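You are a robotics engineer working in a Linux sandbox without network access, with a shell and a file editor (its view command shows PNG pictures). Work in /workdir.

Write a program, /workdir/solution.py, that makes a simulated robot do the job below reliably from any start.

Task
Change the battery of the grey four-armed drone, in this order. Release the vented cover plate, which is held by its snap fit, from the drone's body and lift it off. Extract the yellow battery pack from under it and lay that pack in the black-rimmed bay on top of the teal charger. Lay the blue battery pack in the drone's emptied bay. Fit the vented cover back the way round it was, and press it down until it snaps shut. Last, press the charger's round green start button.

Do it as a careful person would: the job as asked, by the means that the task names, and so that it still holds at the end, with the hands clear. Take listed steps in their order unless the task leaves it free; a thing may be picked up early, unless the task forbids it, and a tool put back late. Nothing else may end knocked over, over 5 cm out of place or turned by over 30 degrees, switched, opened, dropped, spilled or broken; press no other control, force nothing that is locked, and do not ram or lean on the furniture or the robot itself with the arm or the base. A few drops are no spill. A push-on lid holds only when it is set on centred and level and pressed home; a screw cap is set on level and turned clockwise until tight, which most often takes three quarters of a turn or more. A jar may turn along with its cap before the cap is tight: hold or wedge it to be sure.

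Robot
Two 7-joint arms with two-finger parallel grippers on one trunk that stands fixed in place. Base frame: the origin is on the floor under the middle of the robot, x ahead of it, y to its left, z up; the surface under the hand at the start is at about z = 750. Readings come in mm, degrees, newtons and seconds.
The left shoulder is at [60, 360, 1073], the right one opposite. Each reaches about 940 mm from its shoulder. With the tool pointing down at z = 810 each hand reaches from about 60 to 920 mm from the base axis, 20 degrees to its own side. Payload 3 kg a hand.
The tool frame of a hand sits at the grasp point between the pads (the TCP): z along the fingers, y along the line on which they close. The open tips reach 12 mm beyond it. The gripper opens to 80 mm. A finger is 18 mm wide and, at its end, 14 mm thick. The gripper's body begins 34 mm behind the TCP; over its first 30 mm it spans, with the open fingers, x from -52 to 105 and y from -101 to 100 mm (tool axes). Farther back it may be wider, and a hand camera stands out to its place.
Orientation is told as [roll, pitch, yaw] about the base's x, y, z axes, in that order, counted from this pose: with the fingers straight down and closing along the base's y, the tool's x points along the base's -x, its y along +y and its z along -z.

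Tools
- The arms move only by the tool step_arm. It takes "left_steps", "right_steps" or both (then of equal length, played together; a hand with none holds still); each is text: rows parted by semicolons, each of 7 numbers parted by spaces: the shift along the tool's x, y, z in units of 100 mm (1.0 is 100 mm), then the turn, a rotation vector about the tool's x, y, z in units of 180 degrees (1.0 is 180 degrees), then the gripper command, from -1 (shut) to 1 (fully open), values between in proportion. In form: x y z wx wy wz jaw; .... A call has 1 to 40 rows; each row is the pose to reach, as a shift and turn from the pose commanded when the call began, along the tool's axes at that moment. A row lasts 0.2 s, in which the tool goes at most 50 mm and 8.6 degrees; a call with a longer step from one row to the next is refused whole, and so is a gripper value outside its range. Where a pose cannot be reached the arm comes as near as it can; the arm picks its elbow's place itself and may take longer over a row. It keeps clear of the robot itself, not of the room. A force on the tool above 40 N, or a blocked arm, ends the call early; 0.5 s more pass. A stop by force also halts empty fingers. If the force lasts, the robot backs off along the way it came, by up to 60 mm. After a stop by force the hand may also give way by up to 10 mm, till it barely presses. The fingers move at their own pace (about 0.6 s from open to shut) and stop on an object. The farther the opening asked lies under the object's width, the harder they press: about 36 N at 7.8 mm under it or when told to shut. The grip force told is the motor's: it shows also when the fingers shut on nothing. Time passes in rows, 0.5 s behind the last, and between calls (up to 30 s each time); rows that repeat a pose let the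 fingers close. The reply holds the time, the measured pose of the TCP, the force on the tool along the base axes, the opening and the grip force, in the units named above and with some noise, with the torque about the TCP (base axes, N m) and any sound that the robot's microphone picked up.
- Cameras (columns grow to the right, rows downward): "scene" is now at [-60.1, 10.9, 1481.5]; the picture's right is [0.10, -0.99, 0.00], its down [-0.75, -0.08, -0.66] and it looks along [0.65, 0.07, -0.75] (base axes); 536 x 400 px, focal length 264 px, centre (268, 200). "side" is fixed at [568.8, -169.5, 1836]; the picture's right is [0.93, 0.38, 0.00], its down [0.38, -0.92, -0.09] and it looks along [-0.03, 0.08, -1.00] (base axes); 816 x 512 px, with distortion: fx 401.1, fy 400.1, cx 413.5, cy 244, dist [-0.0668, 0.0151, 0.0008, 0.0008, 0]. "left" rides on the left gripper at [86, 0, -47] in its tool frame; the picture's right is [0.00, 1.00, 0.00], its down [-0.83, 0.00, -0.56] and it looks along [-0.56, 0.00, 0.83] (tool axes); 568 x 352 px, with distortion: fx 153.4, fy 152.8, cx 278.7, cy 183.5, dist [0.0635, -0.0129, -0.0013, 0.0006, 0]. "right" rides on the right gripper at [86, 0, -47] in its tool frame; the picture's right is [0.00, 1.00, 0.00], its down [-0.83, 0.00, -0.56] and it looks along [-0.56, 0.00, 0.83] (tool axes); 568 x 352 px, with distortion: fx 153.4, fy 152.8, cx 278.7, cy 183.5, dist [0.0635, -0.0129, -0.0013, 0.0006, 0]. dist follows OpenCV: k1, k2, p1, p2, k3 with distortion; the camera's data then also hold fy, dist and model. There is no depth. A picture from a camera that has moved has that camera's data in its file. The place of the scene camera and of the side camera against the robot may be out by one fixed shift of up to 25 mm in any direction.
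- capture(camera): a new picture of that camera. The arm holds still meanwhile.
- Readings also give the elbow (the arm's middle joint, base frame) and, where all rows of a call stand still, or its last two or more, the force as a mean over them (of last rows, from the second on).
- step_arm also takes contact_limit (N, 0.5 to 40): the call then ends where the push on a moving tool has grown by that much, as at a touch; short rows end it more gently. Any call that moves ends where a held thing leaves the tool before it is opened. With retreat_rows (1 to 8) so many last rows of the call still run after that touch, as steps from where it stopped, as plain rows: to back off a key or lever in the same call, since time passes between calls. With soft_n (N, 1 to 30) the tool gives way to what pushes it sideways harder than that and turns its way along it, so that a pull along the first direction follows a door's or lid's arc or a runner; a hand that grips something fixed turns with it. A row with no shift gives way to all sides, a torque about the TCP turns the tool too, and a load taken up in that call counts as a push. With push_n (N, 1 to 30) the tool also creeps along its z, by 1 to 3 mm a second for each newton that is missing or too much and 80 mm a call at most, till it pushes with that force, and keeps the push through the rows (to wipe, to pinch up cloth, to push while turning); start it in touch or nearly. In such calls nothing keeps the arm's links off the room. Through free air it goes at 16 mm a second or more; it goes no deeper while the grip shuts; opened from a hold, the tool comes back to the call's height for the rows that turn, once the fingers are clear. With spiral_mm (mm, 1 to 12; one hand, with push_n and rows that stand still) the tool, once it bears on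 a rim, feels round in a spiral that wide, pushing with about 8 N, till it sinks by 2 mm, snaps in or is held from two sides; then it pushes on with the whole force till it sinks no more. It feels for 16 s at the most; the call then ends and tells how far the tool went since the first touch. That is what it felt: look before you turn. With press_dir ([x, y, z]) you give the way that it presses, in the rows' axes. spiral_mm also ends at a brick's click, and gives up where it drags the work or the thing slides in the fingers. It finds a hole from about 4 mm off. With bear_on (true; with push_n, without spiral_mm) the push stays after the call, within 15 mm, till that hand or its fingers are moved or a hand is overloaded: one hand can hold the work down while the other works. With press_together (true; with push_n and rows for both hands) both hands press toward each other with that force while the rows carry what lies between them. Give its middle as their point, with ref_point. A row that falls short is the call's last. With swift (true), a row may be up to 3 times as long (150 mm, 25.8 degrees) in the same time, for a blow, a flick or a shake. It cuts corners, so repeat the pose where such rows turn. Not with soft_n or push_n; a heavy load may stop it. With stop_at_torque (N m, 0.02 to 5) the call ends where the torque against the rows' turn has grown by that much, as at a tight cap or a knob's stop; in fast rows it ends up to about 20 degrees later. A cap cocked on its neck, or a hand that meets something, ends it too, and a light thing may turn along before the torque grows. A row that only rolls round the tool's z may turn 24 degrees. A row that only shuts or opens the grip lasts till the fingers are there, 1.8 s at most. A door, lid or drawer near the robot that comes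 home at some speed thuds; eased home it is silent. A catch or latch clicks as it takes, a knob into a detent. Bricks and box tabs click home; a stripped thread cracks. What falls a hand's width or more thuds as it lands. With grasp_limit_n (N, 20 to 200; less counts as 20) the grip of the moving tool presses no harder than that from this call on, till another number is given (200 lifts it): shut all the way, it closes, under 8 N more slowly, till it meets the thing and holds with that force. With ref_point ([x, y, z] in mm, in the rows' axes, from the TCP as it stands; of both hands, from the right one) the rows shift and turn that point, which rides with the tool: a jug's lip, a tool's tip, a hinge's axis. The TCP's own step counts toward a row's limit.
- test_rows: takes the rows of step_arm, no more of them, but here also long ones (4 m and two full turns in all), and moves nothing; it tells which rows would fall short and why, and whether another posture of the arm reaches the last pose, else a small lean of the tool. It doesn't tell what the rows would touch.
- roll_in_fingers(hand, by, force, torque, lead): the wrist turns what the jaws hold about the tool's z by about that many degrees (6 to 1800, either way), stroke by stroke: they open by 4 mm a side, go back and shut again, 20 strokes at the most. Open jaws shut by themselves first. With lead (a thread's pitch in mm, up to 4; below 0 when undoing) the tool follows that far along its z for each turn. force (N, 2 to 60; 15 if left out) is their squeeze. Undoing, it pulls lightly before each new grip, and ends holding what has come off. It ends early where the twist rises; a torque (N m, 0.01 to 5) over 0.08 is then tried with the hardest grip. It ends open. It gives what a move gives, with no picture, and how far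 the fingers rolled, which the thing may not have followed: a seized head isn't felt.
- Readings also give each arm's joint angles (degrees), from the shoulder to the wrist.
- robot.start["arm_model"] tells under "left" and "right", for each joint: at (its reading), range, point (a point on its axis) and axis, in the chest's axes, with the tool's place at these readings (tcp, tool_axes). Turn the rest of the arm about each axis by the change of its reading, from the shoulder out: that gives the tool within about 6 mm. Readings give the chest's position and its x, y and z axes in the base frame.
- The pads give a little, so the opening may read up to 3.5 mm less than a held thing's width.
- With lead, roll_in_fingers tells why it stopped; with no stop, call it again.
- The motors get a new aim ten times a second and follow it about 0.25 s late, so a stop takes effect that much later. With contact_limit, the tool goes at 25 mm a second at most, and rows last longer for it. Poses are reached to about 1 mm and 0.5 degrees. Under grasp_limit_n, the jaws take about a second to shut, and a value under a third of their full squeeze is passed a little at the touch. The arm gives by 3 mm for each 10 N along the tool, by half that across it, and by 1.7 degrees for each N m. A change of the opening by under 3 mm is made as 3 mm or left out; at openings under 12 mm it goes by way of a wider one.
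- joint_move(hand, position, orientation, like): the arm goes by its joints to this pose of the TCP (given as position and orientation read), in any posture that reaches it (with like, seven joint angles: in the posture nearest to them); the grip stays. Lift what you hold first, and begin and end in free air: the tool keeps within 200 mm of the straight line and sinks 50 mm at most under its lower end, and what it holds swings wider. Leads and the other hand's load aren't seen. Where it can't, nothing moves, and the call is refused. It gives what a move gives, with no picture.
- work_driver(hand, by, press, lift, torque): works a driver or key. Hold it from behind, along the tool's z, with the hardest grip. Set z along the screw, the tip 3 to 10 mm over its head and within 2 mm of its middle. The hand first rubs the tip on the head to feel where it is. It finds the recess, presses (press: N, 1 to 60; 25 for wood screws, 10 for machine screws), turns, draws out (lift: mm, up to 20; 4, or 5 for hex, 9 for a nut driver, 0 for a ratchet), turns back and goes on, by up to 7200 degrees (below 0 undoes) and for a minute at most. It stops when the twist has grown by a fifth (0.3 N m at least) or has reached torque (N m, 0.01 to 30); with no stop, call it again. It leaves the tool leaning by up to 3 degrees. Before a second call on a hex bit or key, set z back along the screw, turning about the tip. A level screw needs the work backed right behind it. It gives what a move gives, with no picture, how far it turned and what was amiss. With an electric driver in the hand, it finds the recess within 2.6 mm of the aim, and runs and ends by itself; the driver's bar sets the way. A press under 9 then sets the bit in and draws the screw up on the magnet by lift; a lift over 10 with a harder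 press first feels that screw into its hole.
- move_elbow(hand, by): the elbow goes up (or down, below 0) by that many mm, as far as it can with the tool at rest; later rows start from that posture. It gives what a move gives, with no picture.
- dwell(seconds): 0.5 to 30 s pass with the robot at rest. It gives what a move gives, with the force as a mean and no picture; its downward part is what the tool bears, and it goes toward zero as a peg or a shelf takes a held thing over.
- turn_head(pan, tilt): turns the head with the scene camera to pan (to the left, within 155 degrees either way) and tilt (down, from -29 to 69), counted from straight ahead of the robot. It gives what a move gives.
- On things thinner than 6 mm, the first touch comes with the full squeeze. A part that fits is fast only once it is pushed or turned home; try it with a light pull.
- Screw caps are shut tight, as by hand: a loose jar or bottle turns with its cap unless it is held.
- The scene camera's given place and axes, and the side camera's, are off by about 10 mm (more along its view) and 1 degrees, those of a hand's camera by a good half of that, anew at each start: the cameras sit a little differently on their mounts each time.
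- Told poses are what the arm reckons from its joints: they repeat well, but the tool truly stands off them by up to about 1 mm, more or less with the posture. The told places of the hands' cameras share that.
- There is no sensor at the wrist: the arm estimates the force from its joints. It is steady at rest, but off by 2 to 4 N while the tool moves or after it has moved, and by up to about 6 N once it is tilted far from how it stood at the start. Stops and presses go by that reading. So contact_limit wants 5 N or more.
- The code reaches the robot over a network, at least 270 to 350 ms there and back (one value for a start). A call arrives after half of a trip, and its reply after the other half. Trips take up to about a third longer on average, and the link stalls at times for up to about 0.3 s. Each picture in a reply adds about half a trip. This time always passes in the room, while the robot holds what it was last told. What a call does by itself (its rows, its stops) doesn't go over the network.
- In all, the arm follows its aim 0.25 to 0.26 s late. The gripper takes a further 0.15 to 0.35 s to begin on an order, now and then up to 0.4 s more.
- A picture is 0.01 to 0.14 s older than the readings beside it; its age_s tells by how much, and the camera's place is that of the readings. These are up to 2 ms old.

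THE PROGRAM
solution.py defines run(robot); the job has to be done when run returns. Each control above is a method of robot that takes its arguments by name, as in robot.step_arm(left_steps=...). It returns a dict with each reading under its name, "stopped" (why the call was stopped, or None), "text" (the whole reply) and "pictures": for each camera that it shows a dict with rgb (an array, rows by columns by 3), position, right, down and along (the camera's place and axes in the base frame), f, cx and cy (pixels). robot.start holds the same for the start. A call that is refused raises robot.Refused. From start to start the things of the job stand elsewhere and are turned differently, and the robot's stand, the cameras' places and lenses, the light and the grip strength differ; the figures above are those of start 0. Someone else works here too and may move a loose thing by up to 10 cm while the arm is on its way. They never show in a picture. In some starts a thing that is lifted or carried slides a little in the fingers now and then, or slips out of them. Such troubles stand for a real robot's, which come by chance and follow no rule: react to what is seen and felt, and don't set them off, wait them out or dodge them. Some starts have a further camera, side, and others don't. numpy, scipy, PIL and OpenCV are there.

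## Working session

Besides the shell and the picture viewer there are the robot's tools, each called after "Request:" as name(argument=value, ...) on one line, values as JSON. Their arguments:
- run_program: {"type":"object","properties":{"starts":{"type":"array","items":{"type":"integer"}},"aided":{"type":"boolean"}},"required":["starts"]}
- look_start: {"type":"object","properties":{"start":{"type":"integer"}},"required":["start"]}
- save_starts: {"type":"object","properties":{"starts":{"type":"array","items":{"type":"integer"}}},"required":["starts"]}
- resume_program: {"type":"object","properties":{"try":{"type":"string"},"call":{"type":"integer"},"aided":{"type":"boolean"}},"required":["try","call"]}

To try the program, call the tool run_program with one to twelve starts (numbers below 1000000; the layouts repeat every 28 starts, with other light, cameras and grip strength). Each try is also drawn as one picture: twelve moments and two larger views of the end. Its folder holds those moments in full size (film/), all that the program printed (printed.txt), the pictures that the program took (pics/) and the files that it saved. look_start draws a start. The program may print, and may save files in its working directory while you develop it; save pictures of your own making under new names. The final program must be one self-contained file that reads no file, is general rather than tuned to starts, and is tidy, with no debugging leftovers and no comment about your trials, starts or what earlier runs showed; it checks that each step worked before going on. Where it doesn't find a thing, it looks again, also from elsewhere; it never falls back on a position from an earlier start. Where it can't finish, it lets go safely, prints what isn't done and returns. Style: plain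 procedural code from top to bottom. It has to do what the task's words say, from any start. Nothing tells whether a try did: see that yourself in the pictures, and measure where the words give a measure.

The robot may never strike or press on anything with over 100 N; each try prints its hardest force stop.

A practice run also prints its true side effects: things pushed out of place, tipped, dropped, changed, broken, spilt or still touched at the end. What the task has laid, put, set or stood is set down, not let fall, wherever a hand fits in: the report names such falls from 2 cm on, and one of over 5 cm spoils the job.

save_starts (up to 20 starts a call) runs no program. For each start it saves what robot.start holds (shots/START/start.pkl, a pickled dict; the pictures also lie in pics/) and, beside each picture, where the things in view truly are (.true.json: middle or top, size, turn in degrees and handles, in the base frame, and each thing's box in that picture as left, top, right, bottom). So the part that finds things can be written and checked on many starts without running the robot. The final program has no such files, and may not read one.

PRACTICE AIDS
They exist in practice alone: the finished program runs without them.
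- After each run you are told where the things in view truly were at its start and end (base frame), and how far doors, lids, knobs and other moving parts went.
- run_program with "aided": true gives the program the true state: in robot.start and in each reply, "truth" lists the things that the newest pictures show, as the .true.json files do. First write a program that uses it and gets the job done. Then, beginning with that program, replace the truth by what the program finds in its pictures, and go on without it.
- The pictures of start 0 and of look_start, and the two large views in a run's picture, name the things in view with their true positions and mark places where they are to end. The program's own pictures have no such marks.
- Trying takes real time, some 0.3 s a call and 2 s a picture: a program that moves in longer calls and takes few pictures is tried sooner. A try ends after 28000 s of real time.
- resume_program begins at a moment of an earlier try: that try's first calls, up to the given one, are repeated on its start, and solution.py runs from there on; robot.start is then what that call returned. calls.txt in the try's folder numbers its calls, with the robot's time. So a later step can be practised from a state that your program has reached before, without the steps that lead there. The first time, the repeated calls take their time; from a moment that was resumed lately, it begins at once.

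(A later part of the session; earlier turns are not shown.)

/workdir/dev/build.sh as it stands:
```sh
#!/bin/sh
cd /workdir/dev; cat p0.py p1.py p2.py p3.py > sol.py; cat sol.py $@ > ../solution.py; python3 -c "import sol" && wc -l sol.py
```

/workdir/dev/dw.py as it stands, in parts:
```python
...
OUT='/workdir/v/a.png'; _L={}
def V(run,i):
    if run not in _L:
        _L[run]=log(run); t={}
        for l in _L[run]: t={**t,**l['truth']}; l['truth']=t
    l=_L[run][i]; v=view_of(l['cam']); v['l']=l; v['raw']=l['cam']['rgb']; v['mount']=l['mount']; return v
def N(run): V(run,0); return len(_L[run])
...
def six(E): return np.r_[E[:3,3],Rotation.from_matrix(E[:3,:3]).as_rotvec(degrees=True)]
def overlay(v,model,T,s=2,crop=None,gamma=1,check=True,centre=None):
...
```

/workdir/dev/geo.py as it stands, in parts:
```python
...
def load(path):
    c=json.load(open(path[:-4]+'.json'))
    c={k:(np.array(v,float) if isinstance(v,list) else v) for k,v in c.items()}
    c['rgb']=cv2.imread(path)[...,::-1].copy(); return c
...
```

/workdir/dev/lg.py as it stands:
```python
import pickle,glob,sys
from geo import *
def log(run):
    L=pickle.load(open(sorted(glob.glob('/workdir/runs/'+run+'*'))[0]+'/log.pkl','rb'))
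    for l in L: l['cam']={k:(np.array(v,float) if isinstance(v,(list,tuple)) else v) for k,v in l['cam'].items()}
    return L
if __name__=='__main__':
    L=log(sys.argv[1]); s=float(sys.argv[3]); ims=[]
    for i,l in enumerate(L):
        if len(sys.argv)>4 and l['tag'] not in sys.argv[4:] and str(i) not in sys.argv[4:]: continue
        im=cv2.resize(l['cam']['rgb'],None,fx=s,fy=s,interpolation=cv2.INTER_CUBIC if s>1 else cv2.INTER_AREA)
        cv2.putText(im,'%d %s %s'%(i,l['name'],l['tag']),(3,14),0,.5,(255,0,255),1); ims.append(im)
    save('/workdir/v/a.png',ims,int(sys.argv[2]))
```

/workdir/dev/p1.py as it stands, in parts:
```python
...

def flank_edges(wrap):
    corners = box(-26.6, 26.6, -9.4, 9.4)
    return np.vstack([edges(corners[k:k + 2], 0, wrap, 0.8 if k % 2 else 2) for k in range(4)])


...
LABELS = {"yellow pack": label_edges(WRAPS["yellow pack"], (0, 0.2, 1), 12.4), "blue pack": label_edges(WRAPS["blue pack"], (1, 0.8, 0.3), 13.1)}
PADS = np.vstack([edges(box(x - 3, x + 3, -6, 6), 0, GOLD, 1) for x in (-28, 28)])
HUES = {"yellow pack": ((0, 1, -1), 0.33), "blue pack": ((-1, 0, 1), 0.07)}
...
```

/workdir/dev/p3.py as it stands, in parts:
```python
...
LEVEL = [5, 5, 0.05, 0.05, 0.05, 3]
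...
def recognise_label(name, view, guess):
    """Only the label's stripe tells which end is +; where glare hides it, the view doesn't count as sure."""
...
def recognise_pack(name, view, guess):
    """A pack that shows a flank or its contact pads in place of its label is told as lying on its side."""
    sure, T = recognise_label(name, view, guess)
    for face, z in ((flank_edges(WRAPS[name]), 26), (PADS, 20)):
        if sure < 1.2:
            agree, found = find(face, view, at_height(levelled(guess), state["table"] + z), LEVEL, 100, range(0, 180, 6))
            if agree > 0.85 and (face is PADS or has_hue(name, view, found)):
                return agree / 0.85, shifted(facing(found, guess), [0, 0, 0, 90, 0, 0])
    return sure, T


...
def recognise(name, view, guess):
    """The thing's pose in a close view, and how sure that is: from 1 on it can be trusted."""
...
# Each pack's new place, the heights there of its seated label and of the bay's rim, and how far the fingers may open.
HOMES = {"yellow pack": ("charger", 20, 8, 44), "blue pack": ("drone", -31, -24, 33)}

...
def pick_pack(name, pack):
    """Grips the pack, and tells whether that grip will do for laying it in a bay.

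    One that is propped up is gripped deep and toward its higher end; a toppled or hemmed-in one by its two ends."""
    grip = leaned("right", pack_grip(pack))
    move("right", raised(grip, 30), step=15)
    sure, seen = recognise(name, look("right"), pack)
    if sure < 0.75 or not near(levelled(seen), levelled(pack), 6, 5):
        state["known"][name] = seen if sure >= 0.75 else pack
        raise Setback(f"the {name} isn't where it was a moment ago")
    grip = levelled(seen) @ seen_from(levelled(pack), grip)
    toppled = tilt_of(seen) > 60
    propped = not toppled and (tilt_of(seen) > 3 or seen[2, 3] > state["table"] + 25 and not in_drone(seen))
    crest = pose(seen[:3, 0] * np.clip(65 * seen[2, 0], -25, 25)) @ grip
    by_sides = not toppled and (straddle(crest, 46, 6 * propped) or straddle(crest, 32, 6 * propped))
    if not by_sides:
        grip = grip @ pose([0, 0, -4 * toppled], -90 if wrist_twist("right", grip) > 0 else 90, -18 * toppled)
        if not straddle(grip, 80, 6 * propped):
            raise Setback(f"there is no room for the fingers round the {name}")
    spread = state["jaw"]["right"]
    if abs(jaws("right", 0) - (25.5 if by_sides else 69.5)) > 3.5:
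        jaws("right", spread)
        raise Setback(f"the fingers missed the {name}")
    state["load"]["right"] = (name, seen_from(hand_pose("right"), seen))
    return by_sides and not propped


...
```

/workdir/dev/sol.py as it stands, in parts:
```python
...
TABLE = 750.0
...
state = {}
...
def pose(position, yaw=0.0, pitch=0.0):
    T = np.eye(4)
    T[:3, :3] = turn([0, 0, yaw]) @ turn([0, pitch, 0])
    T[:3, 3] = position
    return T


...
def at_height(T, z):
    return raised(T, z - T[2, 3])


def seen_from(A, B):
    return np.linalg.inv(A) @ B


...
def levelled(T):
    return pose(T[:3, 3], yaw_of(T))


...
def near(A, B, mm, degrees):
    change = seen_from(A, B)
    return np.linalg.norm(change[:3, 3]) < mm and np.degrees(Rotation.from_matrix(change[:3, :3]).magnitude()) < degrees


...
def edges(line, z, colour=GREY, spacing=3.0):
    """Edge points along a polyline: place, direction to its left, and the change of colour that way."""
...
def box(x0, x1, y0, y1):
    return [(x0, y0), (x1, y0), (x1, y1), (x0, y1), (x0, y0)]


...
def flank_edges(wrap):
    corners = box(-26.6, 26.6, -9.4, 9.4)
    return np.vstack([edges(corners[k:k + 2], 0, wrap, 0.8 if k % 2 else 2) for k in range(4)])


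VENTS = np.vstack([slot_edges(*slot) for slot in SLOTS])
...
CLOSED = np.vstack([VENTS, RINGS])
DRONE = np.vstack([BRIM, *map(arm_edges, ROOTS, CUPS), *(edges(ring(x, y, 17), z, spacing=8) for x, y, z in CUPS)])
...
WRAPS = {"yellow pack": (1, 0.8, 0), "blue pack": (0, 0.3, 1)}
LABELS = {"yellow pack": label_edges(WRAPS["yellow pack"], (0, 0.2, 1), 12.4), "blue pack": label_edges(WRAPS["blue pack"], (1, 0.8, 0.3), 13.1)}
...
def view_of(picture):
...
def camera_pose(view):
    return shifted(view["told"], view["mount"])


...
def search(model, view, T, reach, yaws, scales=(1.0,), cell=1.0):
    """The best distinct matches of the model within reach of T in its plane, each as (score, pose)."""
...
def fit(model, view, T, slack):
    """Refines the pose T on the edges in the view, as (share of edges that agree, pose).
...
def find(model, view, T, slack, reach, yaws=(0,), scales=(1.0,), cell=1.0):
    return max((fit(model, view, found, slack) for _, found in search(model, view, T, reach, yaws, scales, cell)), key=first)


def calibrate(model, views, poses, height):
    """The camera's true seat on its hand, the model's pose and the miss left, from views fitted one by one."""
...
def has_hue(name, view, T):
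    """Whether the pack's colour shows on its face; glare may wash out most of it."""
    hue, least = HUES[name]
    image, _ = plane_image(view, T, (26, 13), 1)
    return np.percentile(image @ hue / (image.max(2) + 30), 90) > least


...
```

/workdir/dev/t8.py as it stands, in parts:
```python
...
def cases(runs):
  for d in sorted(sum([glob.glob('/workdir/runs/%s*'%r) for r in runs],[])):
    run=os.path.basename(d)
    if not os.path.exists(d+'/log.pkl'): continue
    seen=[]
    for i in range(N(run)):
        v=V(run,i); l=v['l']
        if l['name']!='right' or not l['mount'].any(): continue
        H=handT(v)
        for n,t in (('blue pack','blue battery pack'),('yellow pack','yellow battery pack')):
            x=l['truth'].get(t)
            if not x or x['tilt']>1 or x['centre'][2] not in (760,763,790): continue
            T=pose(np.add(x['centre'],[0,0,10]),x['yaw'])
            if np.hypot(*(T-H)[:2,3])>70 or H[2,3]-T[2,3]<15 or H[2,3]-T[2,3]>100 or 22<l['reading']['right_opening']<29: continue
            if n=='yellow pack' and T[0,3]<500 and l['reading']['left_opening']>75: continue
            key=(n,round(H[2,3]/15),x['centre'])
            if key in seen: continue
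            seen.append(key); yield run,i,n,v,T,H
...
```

View /workdir/runs/054_start104/film.png

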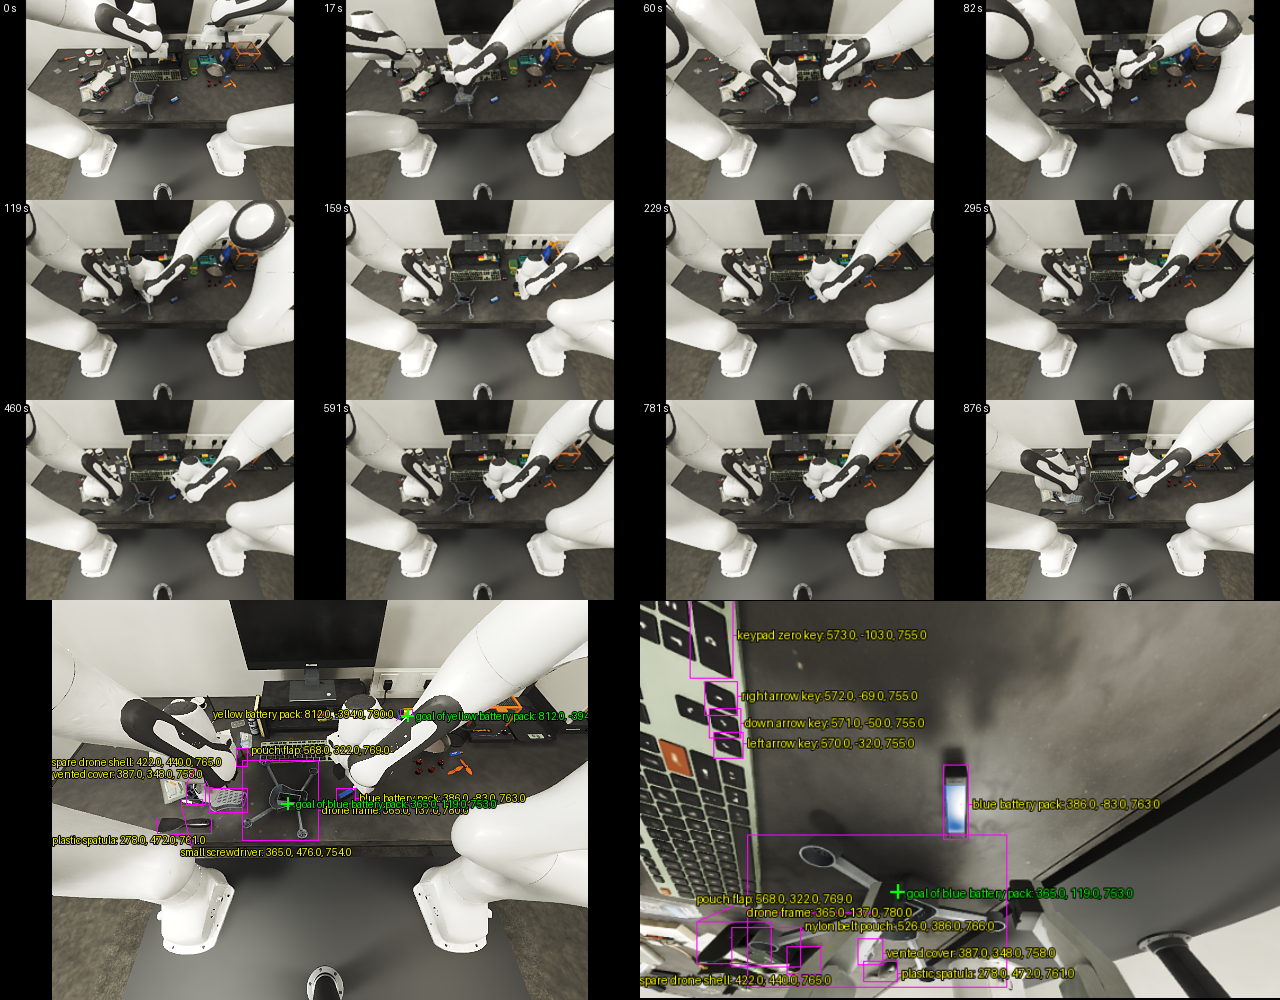

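```bash
cd /workdir; cat runs/054_start104/pics/152_right.json | head -c 900; echo; cat > /tmp/s104.py <<'EOF'
import sys,json; sys.path.insert(0,'/workdir/dev')
from dw import *
from PIL import Image
def P(run,n,mount=np.zeros(6)):
    b='/workdir/runs/%s/pics/%s'%(run,n); c=json.load(open(b+'.json')); c['rgb']=np.array(Image.open(b+'.png').convert('RGB'))
    v=view_of(c); v['raw']=c['rgb']; v['mount']=mount; return v
def mount_of(run,ids,T):
    views,poses,mount=[],[],np.zeros(6)
    for n in ids:
        v=P(run,n,mount)
        if not views: T=search(DRONE, v, T, 130, range(0, 360, 4), (0.9, 1, 1.1), 3)[0][1]
        agree, seen = find(VENTS, v, T, [5, 5, 5, 2, 2, 3], 35, (-4, -2, 0, 2, 4), np.geomspace(0.88, 1.12, 9))
        views.append(v); poses.append(fit(CLOSED, v, seen, [1] * 6)[1])
        mount, T, miss = calibrate(CLOSED, views, poses, TABLE + 54)
    return mount,T
if __name__=='__main__':
    run='054_start104'
    m,D=mount_of(run,['009_right','013_right','017_right','021_right'],pose([365,119,804],-102)); print(m,six(D))
    pickle.dump((m,D),open('/tmp/m104.pkl','wb'))
    state.update(known={'drone':levelled(D)},table=D[2,3]-54)
    G=pose([386,-83,776],122); ims=[]
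    for n in (152,156,160,164,168,171,177,181):
        v=P(run,'%03d_right'%n,m)
        s,T=recognise_label('blue pack',v,G)
        a,F=find(flank_edges(WRAPS['blue pack']), v, at_height(levelled(G), state["table"] + 26), LEVEL, 100, range(0, 180, 6))
        print(n,six(camera_pose(v))[:3],'label %.2f'%s,six(T),'flank %.2f'%a,six(F),has_hue('blue pack',v,F))
        ims.append(overlay(v,flank_edges(WRAPS['blue pack']),G,4,(400,480)))
    cv2.imwrite(OUT,np.vstack([np.hstack(ims[:4]),np.hstack(ims[4:])])[...,::-1])
EOF
python3 /tmp/s104.py
```

```text
{"position": [413.0, -167.5, 879.0], "right": [-0.85, -0.5268, 0.0042], "down": [-0.4335, 0.7041, 0.5624], "along": [-0.2993, 0.4762, -0.8268], "f": 153.4, "cx": 278.7, "cy": 183.5, "fy": 152.8, "dist": [0.0635, -0.0129, -0.0013, 0.0006, 0], "model": "radial", "age_s": 0.111}
[ 1.12 -5.86 -0.66  0.2  -0.66  1.05] [ 364.57  119.12  803.65   -0.18    0.09 -102.21]
152 [ 414.79 -172.53  876.26] label 0.91 [380.62 -80.45 769.65   0.    -0.   123.62] flank 0.78 [386.91 -82.39 775.65   0.01  -0.   121.99] True
156 [ 464.79 -112.23  886.66] label 0.88 [382.92 -74.07 769.65  -0.    -0.   122.16] flank 0.89 [385.97 -81.06 775.65  -0.     0.   122.01] True
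160 [ 462.26 -117.79  886.23] label 0.89 [377.36 -75.27 769.65   0.    -0.   121.91] flank 0.76 [387.15 -83.43 775.65   0.    -0.   122.01] True
164 [ 396.71 -194.23  877.28] label 0.98 [381.57 -78.9  769.65   0.     0.   -58.18] flank 1.00 [386.27 -82.75 775.65   0.01  -0.   121.92] True
168 [ 407.62 -201.22  875.86] label 0.98 [381.03 -78.29 769.65   0.     0.   -57.99] flank 1.00 [386.28 -82.67 775.65   0.01  -0.   122.04] True
171 [ 435.13 -159.82  851.86] label 0.95 [395.69 -86.63 783.13  -3.91   4.76 121.63] flank 0.83 [387.24 -81.97 775.65  -0.     0.   121.87] True
177 [ 443.   -165.21  877.43] label 0.88 [389.18 -85.   769.65  -0.     0.   121.73] flank 0.84 [387.04 -81.9  775.65  -0.    -0.   -58.57] True
181 [ 463.97 -132.2   886.16] label 0.95 [393.98 -95.   790.41  -0.1   -0.76 -57.86] flank 0.90 [386.86 -82.92 775.65   0.01   0.01 -58.56] True
```

View /workdir/v/a.png

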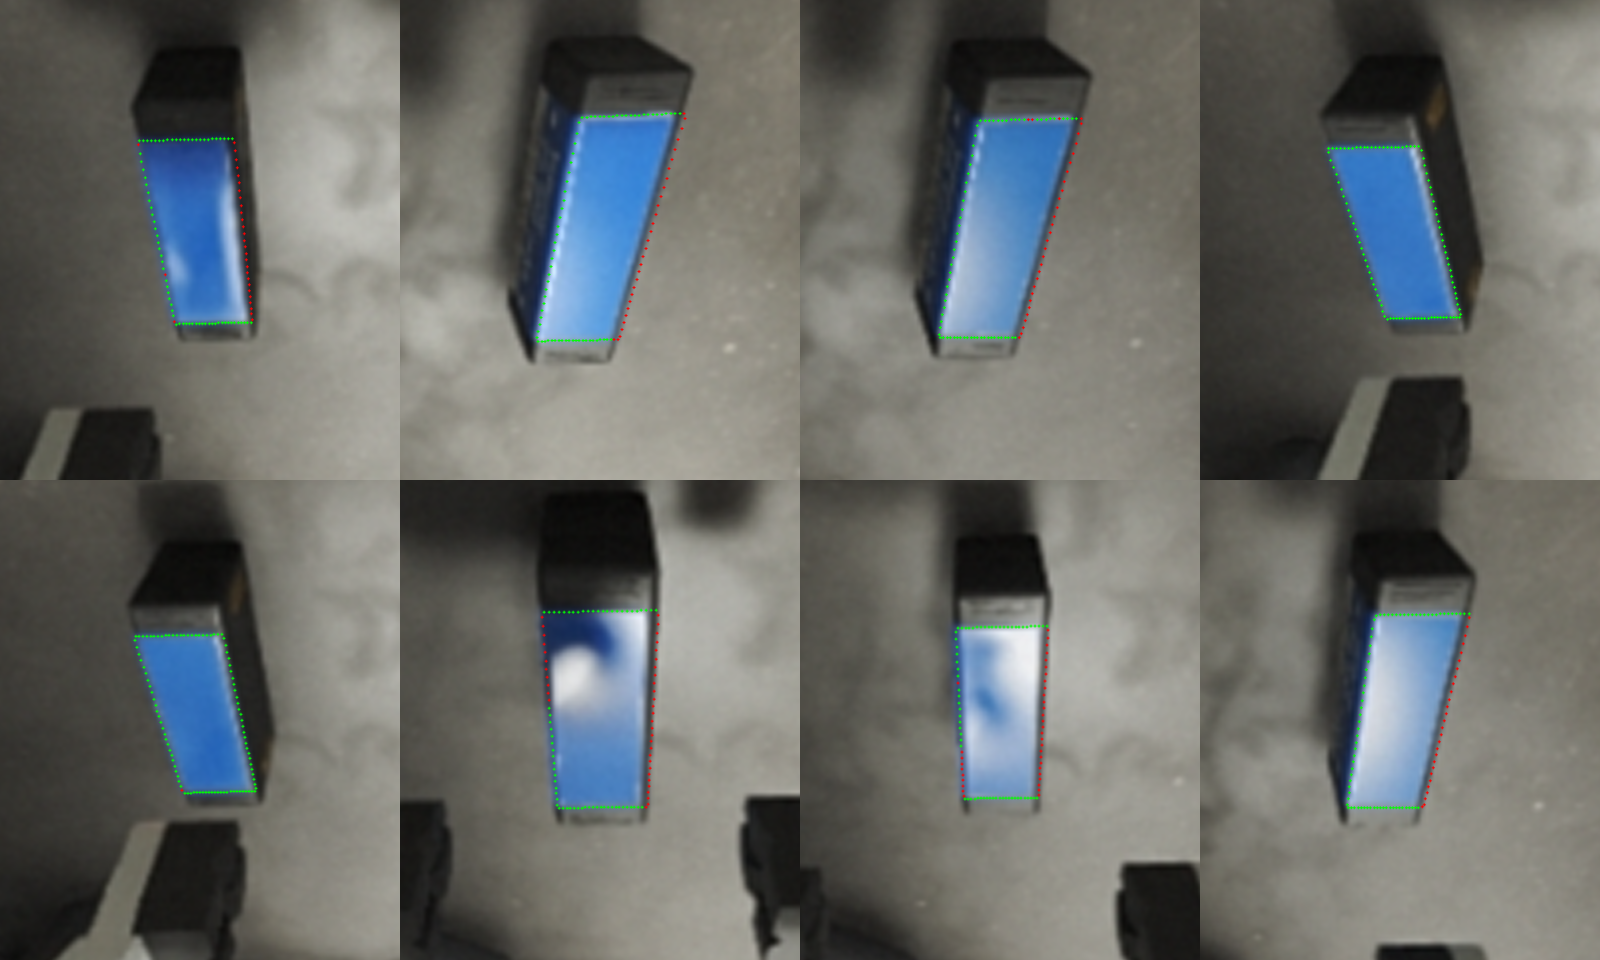

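```bash
cd /workdir; cat /tmp/q4.py | head -50; cat > /tmp/f104.py <<'EOF'
exec(open('/tmp/s104.py').read().split("if __name__")[0])
import os
m,D=pickle.load(open('/tmp/m104.pkl','rb'))
def fl(wrap,h):
    c=box(-26.6,26.6,-h,h); return np.vstack([edges(c[k:k + 2], 0, wrap, 0.8 if k % 2 else 2) for k in range(4)])
G=pose([386.5,-82.5,775.7],122)
ns=sorted(int(f[:3]) for f in os.listdir('/workdir/runs/054_start104/pics') if f.endswith('right.png') and int(f[:3])>=152)[:22]
vs=[P('054_start104','%03d_right'%n,m) for n in ns]
for h in (8.2,8.5,8.8,9.1,9.4):
    a=np.array([find(fl(WRAPS['blue pack'],h),v,G,LEVEL,5,(0,))[0] for v in vs]); print('blue',h,a.mean().round(3),np.sort(a)[:6])
Y=[]
for run in ('044_start65','045_start65','046_start65','047_start65','048_start65'):
    if not os.path.exists('/workdir/runs/%s/log.pkl'%run): continue
    for i in range(N(run)):
        v=V(run,i); t=v['l']['truth'].get('yellow battery pack')
        if v['l']['name']=='right' and t and abs(t['tilt']-90)<3 and t['centre'][2]<765 and np.linalg.norm(camera_pose(v)[:3,3]-t['centre'])<190: Y.append((v,pose([*t['centre'][:2],776],t['yaw'])))
print(len(Y)); Y=Y[::max(1,len(Y)//20)]
for h in (8.2,8.5,8.8,9.1,9.4):
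    a=np.array([find(fl(WRAPS['yellow pack'],h),v,G,LEVEL,8,range(0,180,6))[0] for v,G in Y]); print('yellow',h,a.mean().round(3),np.sort(a)[:8])
EOF
python3 /tmp/f104.py
```

```text
import sys; sys.path.insert(0,'/workdir/dev')
from dw import *
import os,re,dw
rng=np.random.default_rng(int(sys.argv[1])); tot=0; E=[]
for d in sorted(glob.glob('/workdir/runs/03[19]_start*')+glob.glob('/workdir/runs/04[01]_start*'))[int(sys.argv[1])::2]:
    run=os.path.basename(d); L=open(d+'/notes.txt').read().split('\n'); i=None
    for l in L:
        m=re.search(r'capture \w+ #(\d+)',l)
        if m: i=int(m.group(1))
        m=re.search(r'recognise\((\w+) pack',l)
        if not m: continue
        v=V(run,i); tr=v['l']['truth']; t=tr.get(m.group(1)+' battery pack')
        if t is None: continue
        b=tr['drone battery bay']; state.update(table=750.,known={'drone':pose([*b['top'][:2],804],b['yaw'])})
        T0=pose(np.array(t['centre'])+[0,0,10],t['yaw'])
        g=T0@pose([*rng.uniform(-15,15,2),0],rng.uniform(-6,6))
        s,T=recognise(m.group(1)+' pack',v,g); e=six(seen_from(T0,T)); tot+=1; E.append(e)
        if s<1 or np.hypot(*e[:2])>4 or abs(e[2])>2 or abs(e[3:]).max()>3: print(run,i,m.group(1),'%.2f'%s,e,t.get('tilt'),flush=True)
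    dw._L.pop(run,None)
print(tot)
blue 8.2 0.969 [0.78 0.86 0.9  0.93 0.95 0.97]
blue 8.5 0.984 [0.88 0.93 0.94 0.96 0.99 0.99]
blue 8.8 0.969 [0.73 0.86 0.9  0.91 0.97 0.99]
blue 9.1 0.936 [0.72 0.76 0.79 0.79 0.89 0.9 ]
blue 9.4 0.873 [0.76 0.76 0.76 0.76 0.77 0.77]
127
yellow 8.2 0.848 [0.7  0.71 0.71 0.76 0.78 0.79 0.79 0.79]
yellow 8.5 0.951 [0.72 0.83 0.86 0.86 0.88 0.92 0.93 0.94]
yellow 8.8 0.989 [0.91 0.94 0.97 0.97 0.99 0.99 1.   1.  ]
yellow 9.1 0.994 [0.95 0.98 0.98 0.99 0.99 0.99 0.99 1.  ]
yellow 9.4 0.992 [0.98 0.98 0.98 0.98 0.98 0.99 0.99 0.99]
```

```bash
cd /workdir; ls runs/054_start111/pics | grep -v json | tr '\n' ' '; echo; ls runs/054_start106/pics | grep -v json | tr '\n' ' '
```

```text
000_left.png 000_right.png 000_scene.png 000_side.png 003_scene.png 005_scene.png 009_right.png 013_right.png 017_right.png 021_right.png 027_left.png 031_left.png 035_left.png 039_left.png 044_left.png 079_right.png 083_right.png 085_right.png 097_right.png 100_right.png 109_right.png 114_scene.png 117_right.png 120_right.png 124_right.png 126_right.png 138_right.png 140_right.png 153_right.png 158_right.png 162_right.png 176_left.png 183_left.png 186_left.png 201_right.png 210_left.png 214_left.png 220_left.png 234_right.png 
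000_left.png 000_right.png 000_scene.png 000_side.png 003_scene.png 006_right.png 007_scene.png 010_right.png 012_scene.png 016_right.png 020_right.png 024_right.png 028_right.png 034_left.png 038_left.png 042_left.png 046_left.png 051_left.png 081_right.png 085_right.png 087_right.png 100_right.png 103_right.png 106_right.png 115_right.png 120_scene.png 123_right.png 125_right.png 135_right.png 142_right.png 144_right.png 156_right.png 158_right.png 167_right.png 170_right.png 179_left.png 183_left.png 189_left.png 205_right.png 
```

```bash
cd /workdir/dev; python3 - <<'EOF'
s=open('p1.py').read()
s=s.replace('''def flank_edges(wrap):
    corners = box(-26.6, 26.6, -9.4, 9.4)
''','''def flank_edges(wrap, half):
    corners = box(-26.6, 26.6, -half, half)
''')
s=s.replace('''PADS = np''','''FLANKS = {"yellow pack": flank_edges(WRAPS["yellow pack"], 9.3), "blue pack": flank_edges(WRAPS["blue pack"], 8.5)}
PADS = np''')
open('p1.py','w').write(s)
s=open('p3.py').read()
s=s.replace('((flank_edges(WRAPS[name]), 26), (PADS, 20))','((FLANKS[name], 26), (PADS, 20))')
s=s.replace('''    if sure < 0.75 or not near(levelled(seen), levelled(pack), 6, 5):
''','''    if sure < 1 and near(levelled(seen), levelled(pack), 20, 10):
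        seen = pack
    if sure < 0.75 or not near(levelled(seen), levelled(pack), 6, 5):
''')
open('p3.py','w').write(s)
EOF
./build.sh dbg.py; cd ..; python3 - <<'EOF'
import cv2,numpy as np
a=[cv2.imread('/workdir/runs/054_start111/pics/%s_right.png'%n) for n in ('138','140','153','158','162','201')]
b=[cv2.imread('/workdir/runs/054_start106/pics/%s_right.png'%n) for n in ('123','125','135')]
cv2.imwrite('/workdir/v/a.png',np.vstack([np.hstack(a[:3]),np.hstack(a[3:]),np.hstack(b)]))
EOF
```

```text
1154 sol.py
```

View /workdir/v/a.png

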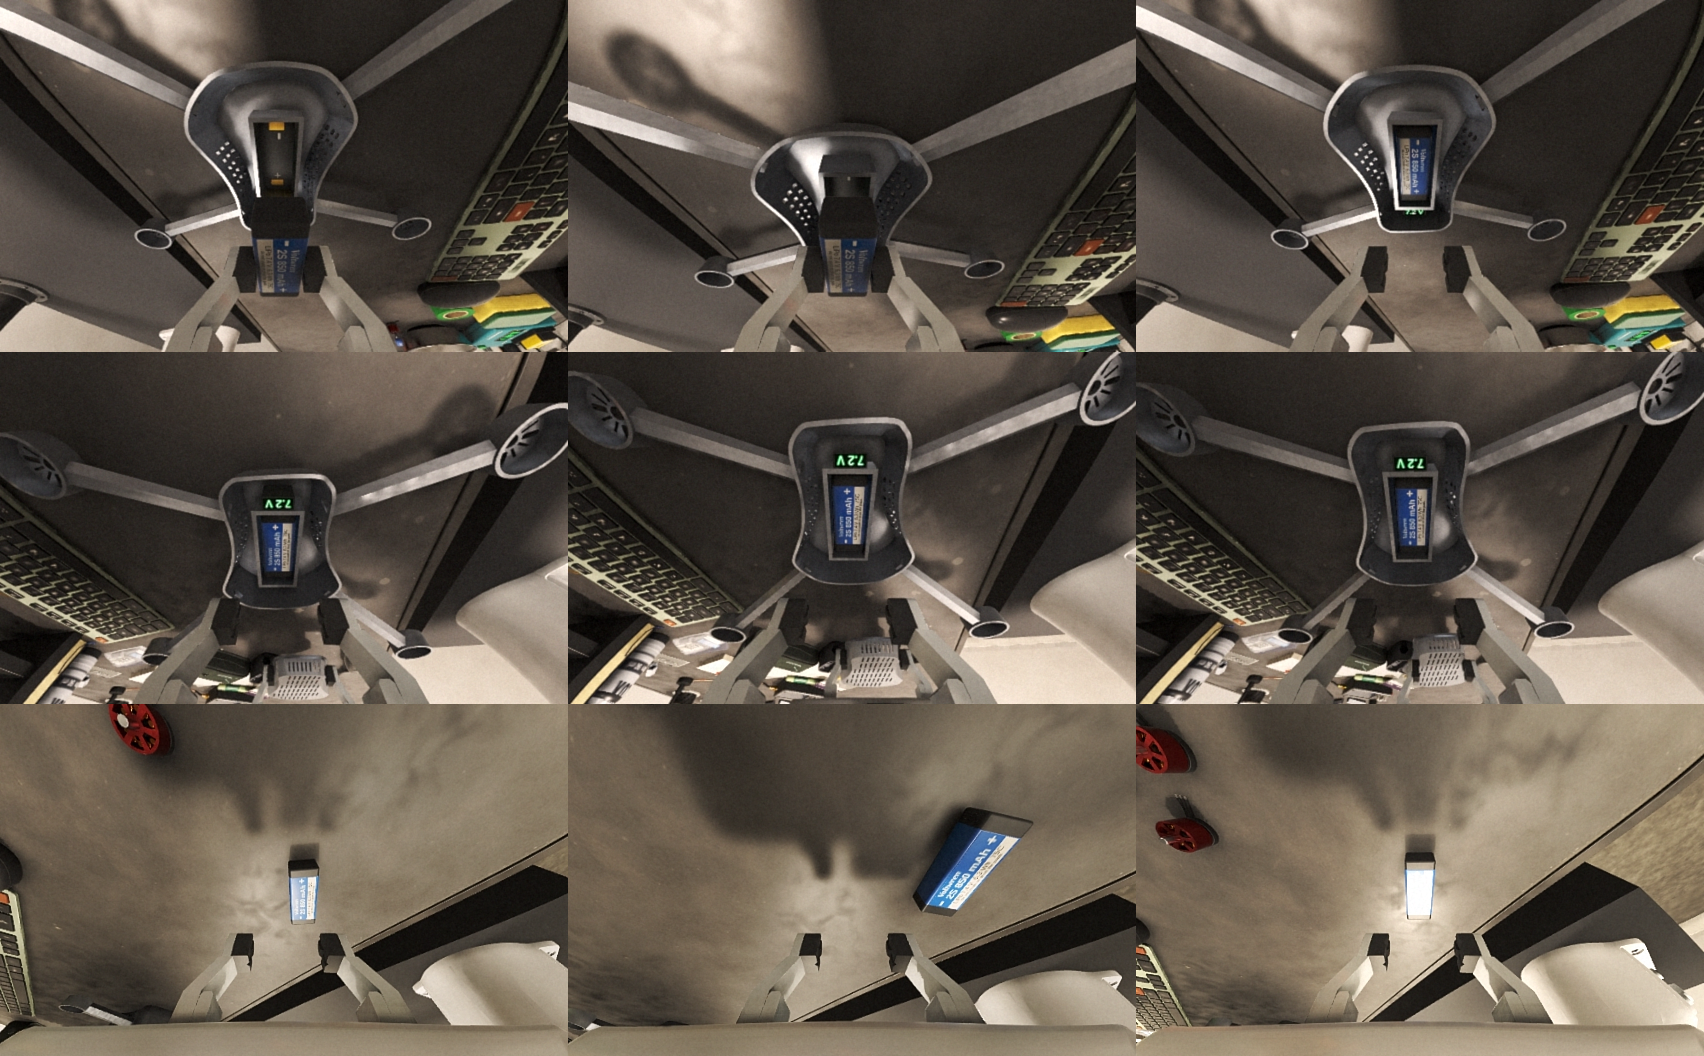

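```bash
cd /workdir; cat > /tmp/s111.py <<'EOF'
exec(open('/tmp/s104.py').read().split("if __name__")[0])
run='054_start111'
m,D=mount_of(run,['009_right','013_right','017_right','021_right'],pose([365,169,804],-102)); print(m,six(D))
state.update(known={'drone':levelled(D)},table=D[2,3]-54)
for n in ('138','153','158','162'):
    v=P(run,n+'_right',m); s,B=recognise('drone',v,levelled(D)); state['known']['drone']=B
    G=B@pose([0,0,-31]); s2,T=recognise('blue pack',v,G); print(n,'%.2f'%s,six(B),'%.2f'%s2,six(seen_from(G,T)))
    if n=='153':
        L=LABELS['blue pack']; print(find(L,v,G,LEVEL,6)[0],six(seen_from(G,find(L,v,G,LEVEL,6)[1])), recognise_label('blue pack',v,G)[0])
EOF
python3 /tmp/s111.py
```

```text
[-0.77 -3.46  5.27 -0.07  0.42 -0.27] [ 365.71  170.14  803.89    0.14   -0.09 -102.14]
138 1.30 [ 365.47  171.1   803.94   -0.05   -0.05 -101.46] 0.84 [ -4.98 -12.44  -0.04  -0.01   0.06  -0.14]
153 1.61 [ 366.23  170.83  803.91   -0.02   -0.06 -101.19] 1.10 [ 0.81 -0.41 -0.02 -0.03  0.05  0.28]
0.7338709677419355 [ 0.8 -0.4 -0.  -0.   0.   0.3] 1.102941176470588
158 1.67 [ 366.06  170.66  803.78    0.16   -0.09 -101.17] 1.33 [ 0.22 -0.49  0.11 -0.15 -0.06 -0.06]
162 1.73 [ 365.96  170.52  803.72    0.16   -0.09 -101.22] 1.41 [ 0.37 -0.5   0.17 -0.15 -0.06 -0.16]
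```

Request:
run_program(starts=[104], aided=true)

```text
start 104: the program ran to its end; ended at 295 s after 197 calls; force stops 0; side effects: none; picture: runs/055_start104/film.png
truly, at the start (base frame, mm): drone frame middle [365.0, 137.0, 780.0], turned -90.0 degrees; yellow battery pack middle [365.0, 119.0, 790.0], turned -90.0 degrees; charger bay top [812.0, -394.0, 780.0], turned -90.0 degrees; blue battery pack middle [367.0, -95.0, 760.0], turned 122.0 degrees; drone battery bay top [365.0, 119.0, 753.0], turned -102.0 degrees; charger start button middle [746.0, -470.0, 782.0], slid to -0.0 (shut 0.0, open 2.0); vented cover middle [369.0, 121.0, 796.0], turned -90.0 degrees; right alt key middle [567.0, 48.0, 755.0], slid to -0.0 (shut 0.0, open 1.0); menu key middle [568.0, 23.0, 755.0], slid to -0.0 (shut 0.0, open 1.0); space key middle [565.0, 117.0, 755.0], slid to -0.0 (shut 0.0, open 1.0); comma key middle [584.0, 72.0, 756.0], slid to -0.0 (shut 0.0, open 1.0); dot key middle [585.0, 54.0, 756.0], slid to -0.0 (shut 0.0, open 1.0); letter m key middle [584.0, 91.0, 756.0], slid to -0.0 (shut 0.0, open 1.0); slash key middle [586.0, 35.0, 756.0], slid to -0.0 (shut 0.0, open 1.0); letter n key middle [583.0, 109.0, 756.0], slid to -0.0 (shut 0.0, open 1.0); right control key middle [569.0, -2.0, 755.0], slid to -0.0 (shut 0.0, open 1.0)
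truly, at the end (base frame, mm): drone frame middle [364.0, 138.0, 780.0], turned -90.0 degrees; yellow battery pack middle [812.0, -393.0, 790.0], turned -90.0 degrees; charger bay top [812.0, -394.0, 780.0], turned -90.0 degrees; blue battery pack middle [367.0, -94.0, 760.0], turned 123.0 degrees; drone battery bay top [364.0, 120.0, 753.0], turned -102.0 degrees; charger start button middle [746.0, -470.0, 782.0], slid to -0.0 (shut 0.0, open 2.0); vented cover middle [375.0, 214.0, 782.0], turned -91.0 degrees; space key middle [565.0, 117.0, 755.0], slid to -0.0 (shut 0.0, open 1.0); keypad zero key middle [573.0, -103.0, 755.0], slid to -0.0 (shut 0.0, open 1.0); right arrow key middle [572.0, -69.0, 755.0], slid to -0.0 (shut 0.0, open 1.0); left alt key middle [562.0, 187.0, 755.0], slid to -0.0 (shut 0.0, open 1.0); down arrow key middle [571.0, -50.0, 755.0], slid to -0.0 (shut 0.0, open 1.0); keypad point key middle [574.0, -130.0, 755.0], slid to -0.0 (shut 0.0, open 1.0); left arrow key middle [570.0, -32.0, 755.0], slid to -0.0 (shut 0.0, open 1.0); function key middle [561.0, 212.0, 755.0], slid to -0.0 (shut 0.0, open 1.0); letter v key middle [582.0, 146.0, 756.0], slid to -0.0 (shut 0.0, open 1.0)
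truly, parts that move: charger start button slides from 0 (shut) to 2 (open) mm: -0 at the start, -0 to -0 on the way, -0 at the end; right alt key slides from 0 (shut) to 1 (open) mm: -0 at the start, -0 to -0 on the way, -0 at the end; menu key slides from 0 (shut) to 1 (open) mm: -0 at the start, -0 to -0 on the way, -0 at the end; space key slides from 0 (shut) to 1 (open) mm: -0 at the start, -0 to -0 on the way, -0 at the end; comma key slides from 0 (shut) to 1 (open) mm: -0 at the start, -0 to -0 on the way, -0 at the end; dot key slides from 0 (shut) to 1 (open) mm: -0 at the start, -0 to -0 on the way, -0 at the end; letter m key slides from 0 (shut) to 1 (open) mm: -0 at the start, -0 to -0 on the way, -0 at the end; slash key slides from 0 (shut) to 1 (open) mm: -0 at the start, -0 to -0 on the way, -0 at the end
Trying to lay the blue pack in the drone: the right arm can't reach that far.
Trying to lay the blue pack in the drone: the right arm can't reach that far.
Trying to lay the blue pack in the drone: the right arm can't reach that far.
Trying to lay the blue pack in the drone: the right arm can't reach that far.
Trying to lay the blue pack in the drone: the right arm can't reach that far.
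Trying to lay the blue pack in the drone: the right arm can't reach that far.
Trying to lay the blue pack in the drone: the right arm can't reach that far.
Trying to lay the blue pack in the drone: the right arm can't reach that far.
Not done: lay the blue pack in the drone; snap the cover back on; press the start button; draw the hand back.
```

```bash
cd /workdir; python3 dev/c.py 055 104 '== lay the blue' 44 j | cut -c1-170; grep -n "left the tool\|^!!" runs/055_start104/notes.txt | cut -c1-150 | head -5; tail -12 runs/055_start104/notes.txt | cut -c1-190
```

```text
== lay the blue pack in the drone @93
94 R 412 -357 852.3|0 0 91  o44.3 [-59,-8,65,164,21,21,-105] 
95 scene #17 y[812,-393,790] -90 t0 b[367,-95,760] 122 t0 d[364,121,753] -102 t v[383,344,803] -91 t1
 spot(blue pack) -> [ 373.1 -106.3 770. 0. 0. 120. ] 1.7s
97 R 372 -107 830.6|0 0 120  o44.3 [-80,-12,126,154,28,20,-101] 
98 right #18
 (blue pack) -> 1.27 [366.9 -93.6 769.7 -0. -0. 122.8] 1.4s
99 R 368 -94 801.8|-0 -0 123  o44.3 [-90,-18,139,151,41,18,-111] 
100 right #19
 (blue pack) -> 1.25 [366.5 -94.2 769.7 -0. 0. 122.5] 1.5s
101 R 366 -93 800.8|0 0 123  o44.3 [-89,-18,139,151,40,18,-111] 
102 R 367 -94 800.9|0 0 122  o44.3 [-89,-18,138,151,40,19,-110] 
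103 R 366 -94 770.9|-0 -0 123  o44.3 [-94,-25,146,148,54,17,-121] 
104 R 366 -94 770.9|-0 -0 123  o25.3 [-94,-25,146,148,54,17,-121] 
105 R 367 -94 831.7|0 0 123  o25.3 [-76,-13,123,153,32,21,-104] 
107 R 365 -50 832.3|0 -0 120  o25.3 [-76,-17,127,147,35,25,-100] 
109 R 360 96 845.4|0 -0 -103  o25.3 [-106,-21,163,128,11,31,-208] 
110 right #20 b[361,95,834] -103 t0
 (drone) -> 1.32 [ 363.9 120.7 804.5 0. -0.1 -101.6] 0.8s
 pack_in_hand() -> [-0.3 1.3 -0.4 -0.2 -0.7 -0.1] 0.3s
111 R 361 121 819.7|1 0 -102  o25.3 [-105,-27,164,123,12,29,-208] 
112 right #21 b[362,120,809] -102 t2
 (drone) -> 0.93 [ 364. 120.8 804.3 0. -0.2 -101.6] 2.9s
 pack_in_hand() -> [-0.3 1. -0.4 -0.2 -0.8 -0. ] 0.6s
113 R 361 121 819.9|1 0 -102  o25.3 [-105,-27,164,123,12,29,-208] SHORT
!! the right arm can't reach that far
== lay the blue pack in the drone @113
114 R 361 121 832.0|1 0 -102  o25.3 [-104,-26,163,123,11,30,-207] 
117 R 362 122 856.9|1 0 -102  o25.3 [-100,-23,158,123,12,34,-208] 
118 REFUSED joint_move it found no way there; nothing moved
119 R joint 359 96 857.1|0 0 -102  o25.3 [-105,-20,163,128,10,32,-208] 
120 R 359 97 846.2|0 -0 -102  o25.3 [-105,-21,163,127,10,32,-208] 
121 right #22 b[360,96,834] -102 t1
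 (drone) -> 1.31 [ 364.2 120.7 804.5 0. -0.1 -101.6] 0.6s
 pack_in_hand() -> [-0.3 1.5 -0.7 -0.3 -0.7 -0.1] 0.2s
122 R 361 121 819.7|1 0 -102  o25.3 [-105,-27,164,123,12,30,-208] 
123 right #23 b[362,120,808] -102 t1
 (drone) -> 0.94 [ 364.1 120.7 804.3 0. -0.2 -101.6] 3.4s
 pack_in_hand() -> [-0.3 1.4 -0.4 -0.1 -0.7 0. ] 0.2s
124 R 361 121 819.9|1 0 -102  o25.3 [-105,-27,164,123,12,30,-208] SHORT
!! the right arm can't reach that far
== lay the blue pack in the drone @124
125 R 361 121 831.8|1 0 -102  o25.3 [-105,-26,163,123,12,31,-208] 
128 R 361 121 856.9|1 0 -102  o25.3 [-100,-23,159,123,13,34,-208] 
118:!! the right arm can't reach that far
133:!! the right arm can't reach that far
144:!! the right arm can't reach that far
158:!! the right arm can't reach that far
169:!! the right arm can't reach that far
185 REFUSED joint_move it found no way there; nothing moved
186 REFUSED joint_move it found no way there; nothing moved
187 275s step_ right [366.1, -93.1, 831.7] [-0.1, -0.2, 122.8] F[-0.7, 0.2, 0.6] o25.3 j[-71, -16, 120, 152, 37, 23, -108]  
188 279s step_ right [366.4, -93.3, 770.7] [-0.1, -0.2, 122.8] F[-0.4, -1.1, 0.1] o25.3 j[-88, -27, 141, 147, 58, 19, -124]  stopped in row 15 (right hand): the force on the tool changed by 
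189 281s step_ right [366.4, -93.2, 770.7] [-0.1, -0.2, 122.8] F[-0.3, -1.2, -0.1] o37.3 j[-88, -27, 141, 147, 58, 19, -124]  
190 283s step_ right [365.4, -93.4, 861.9] [0.0, -0.1, 122.8] F[0.6, -1.7, -0.6] o37.3 j[-53, -10, 98, 154, 23, 25, -98]  
191 284s step_ left [371.3, 315.6, 832.4] [0.0, -0.2, -100.6] F[-0.1, -1.6, -0.8] o69.0 j[13, -4, -5, 171, 0, 13, -92]  
193 287s step_ left [359.9, 140.5, 832.1] [0.0, -0.3, -100.4] F[-0.6, 1.3, -0.3] o18.0 j[26, 2, 9, 161, 0, 16, -63]  stopped in row 7 (left hand): the held thing left the tool; the comman
194 288s step_ left [360.0, 140.6, 832.0] [0.0, -0.3, -100.4] F[-0.5, 1.0, -0.5] o0.0 j[26, 2, 9, 161, 0, 16, -63]  
195 291s step_ left [360.0, 140.3, 791.8] [0.0, -0.3, -100.4] F[1.1, 0.5, 2.5] o0.0 j[27, 11, 6, 159, -6, 8, -59]  stopped in row 10 (left hand): the force on the tool changed by as muc
196 293s step_ left [360.0, 140.4, 791.9] [0.0, -0.3, -100.4] F[1.3, -0.1, 1.0] o12.0 j[27, 11, 6, 159, -6, 8, -59]  
197 295s step_ left [359.5, 140.5, 861.6] [0.0, -0.3, -100.4] F[0.8, -1.0, -1.2] o12.0 j[25, -3, 11, 161, 2, 21, -66]  
```

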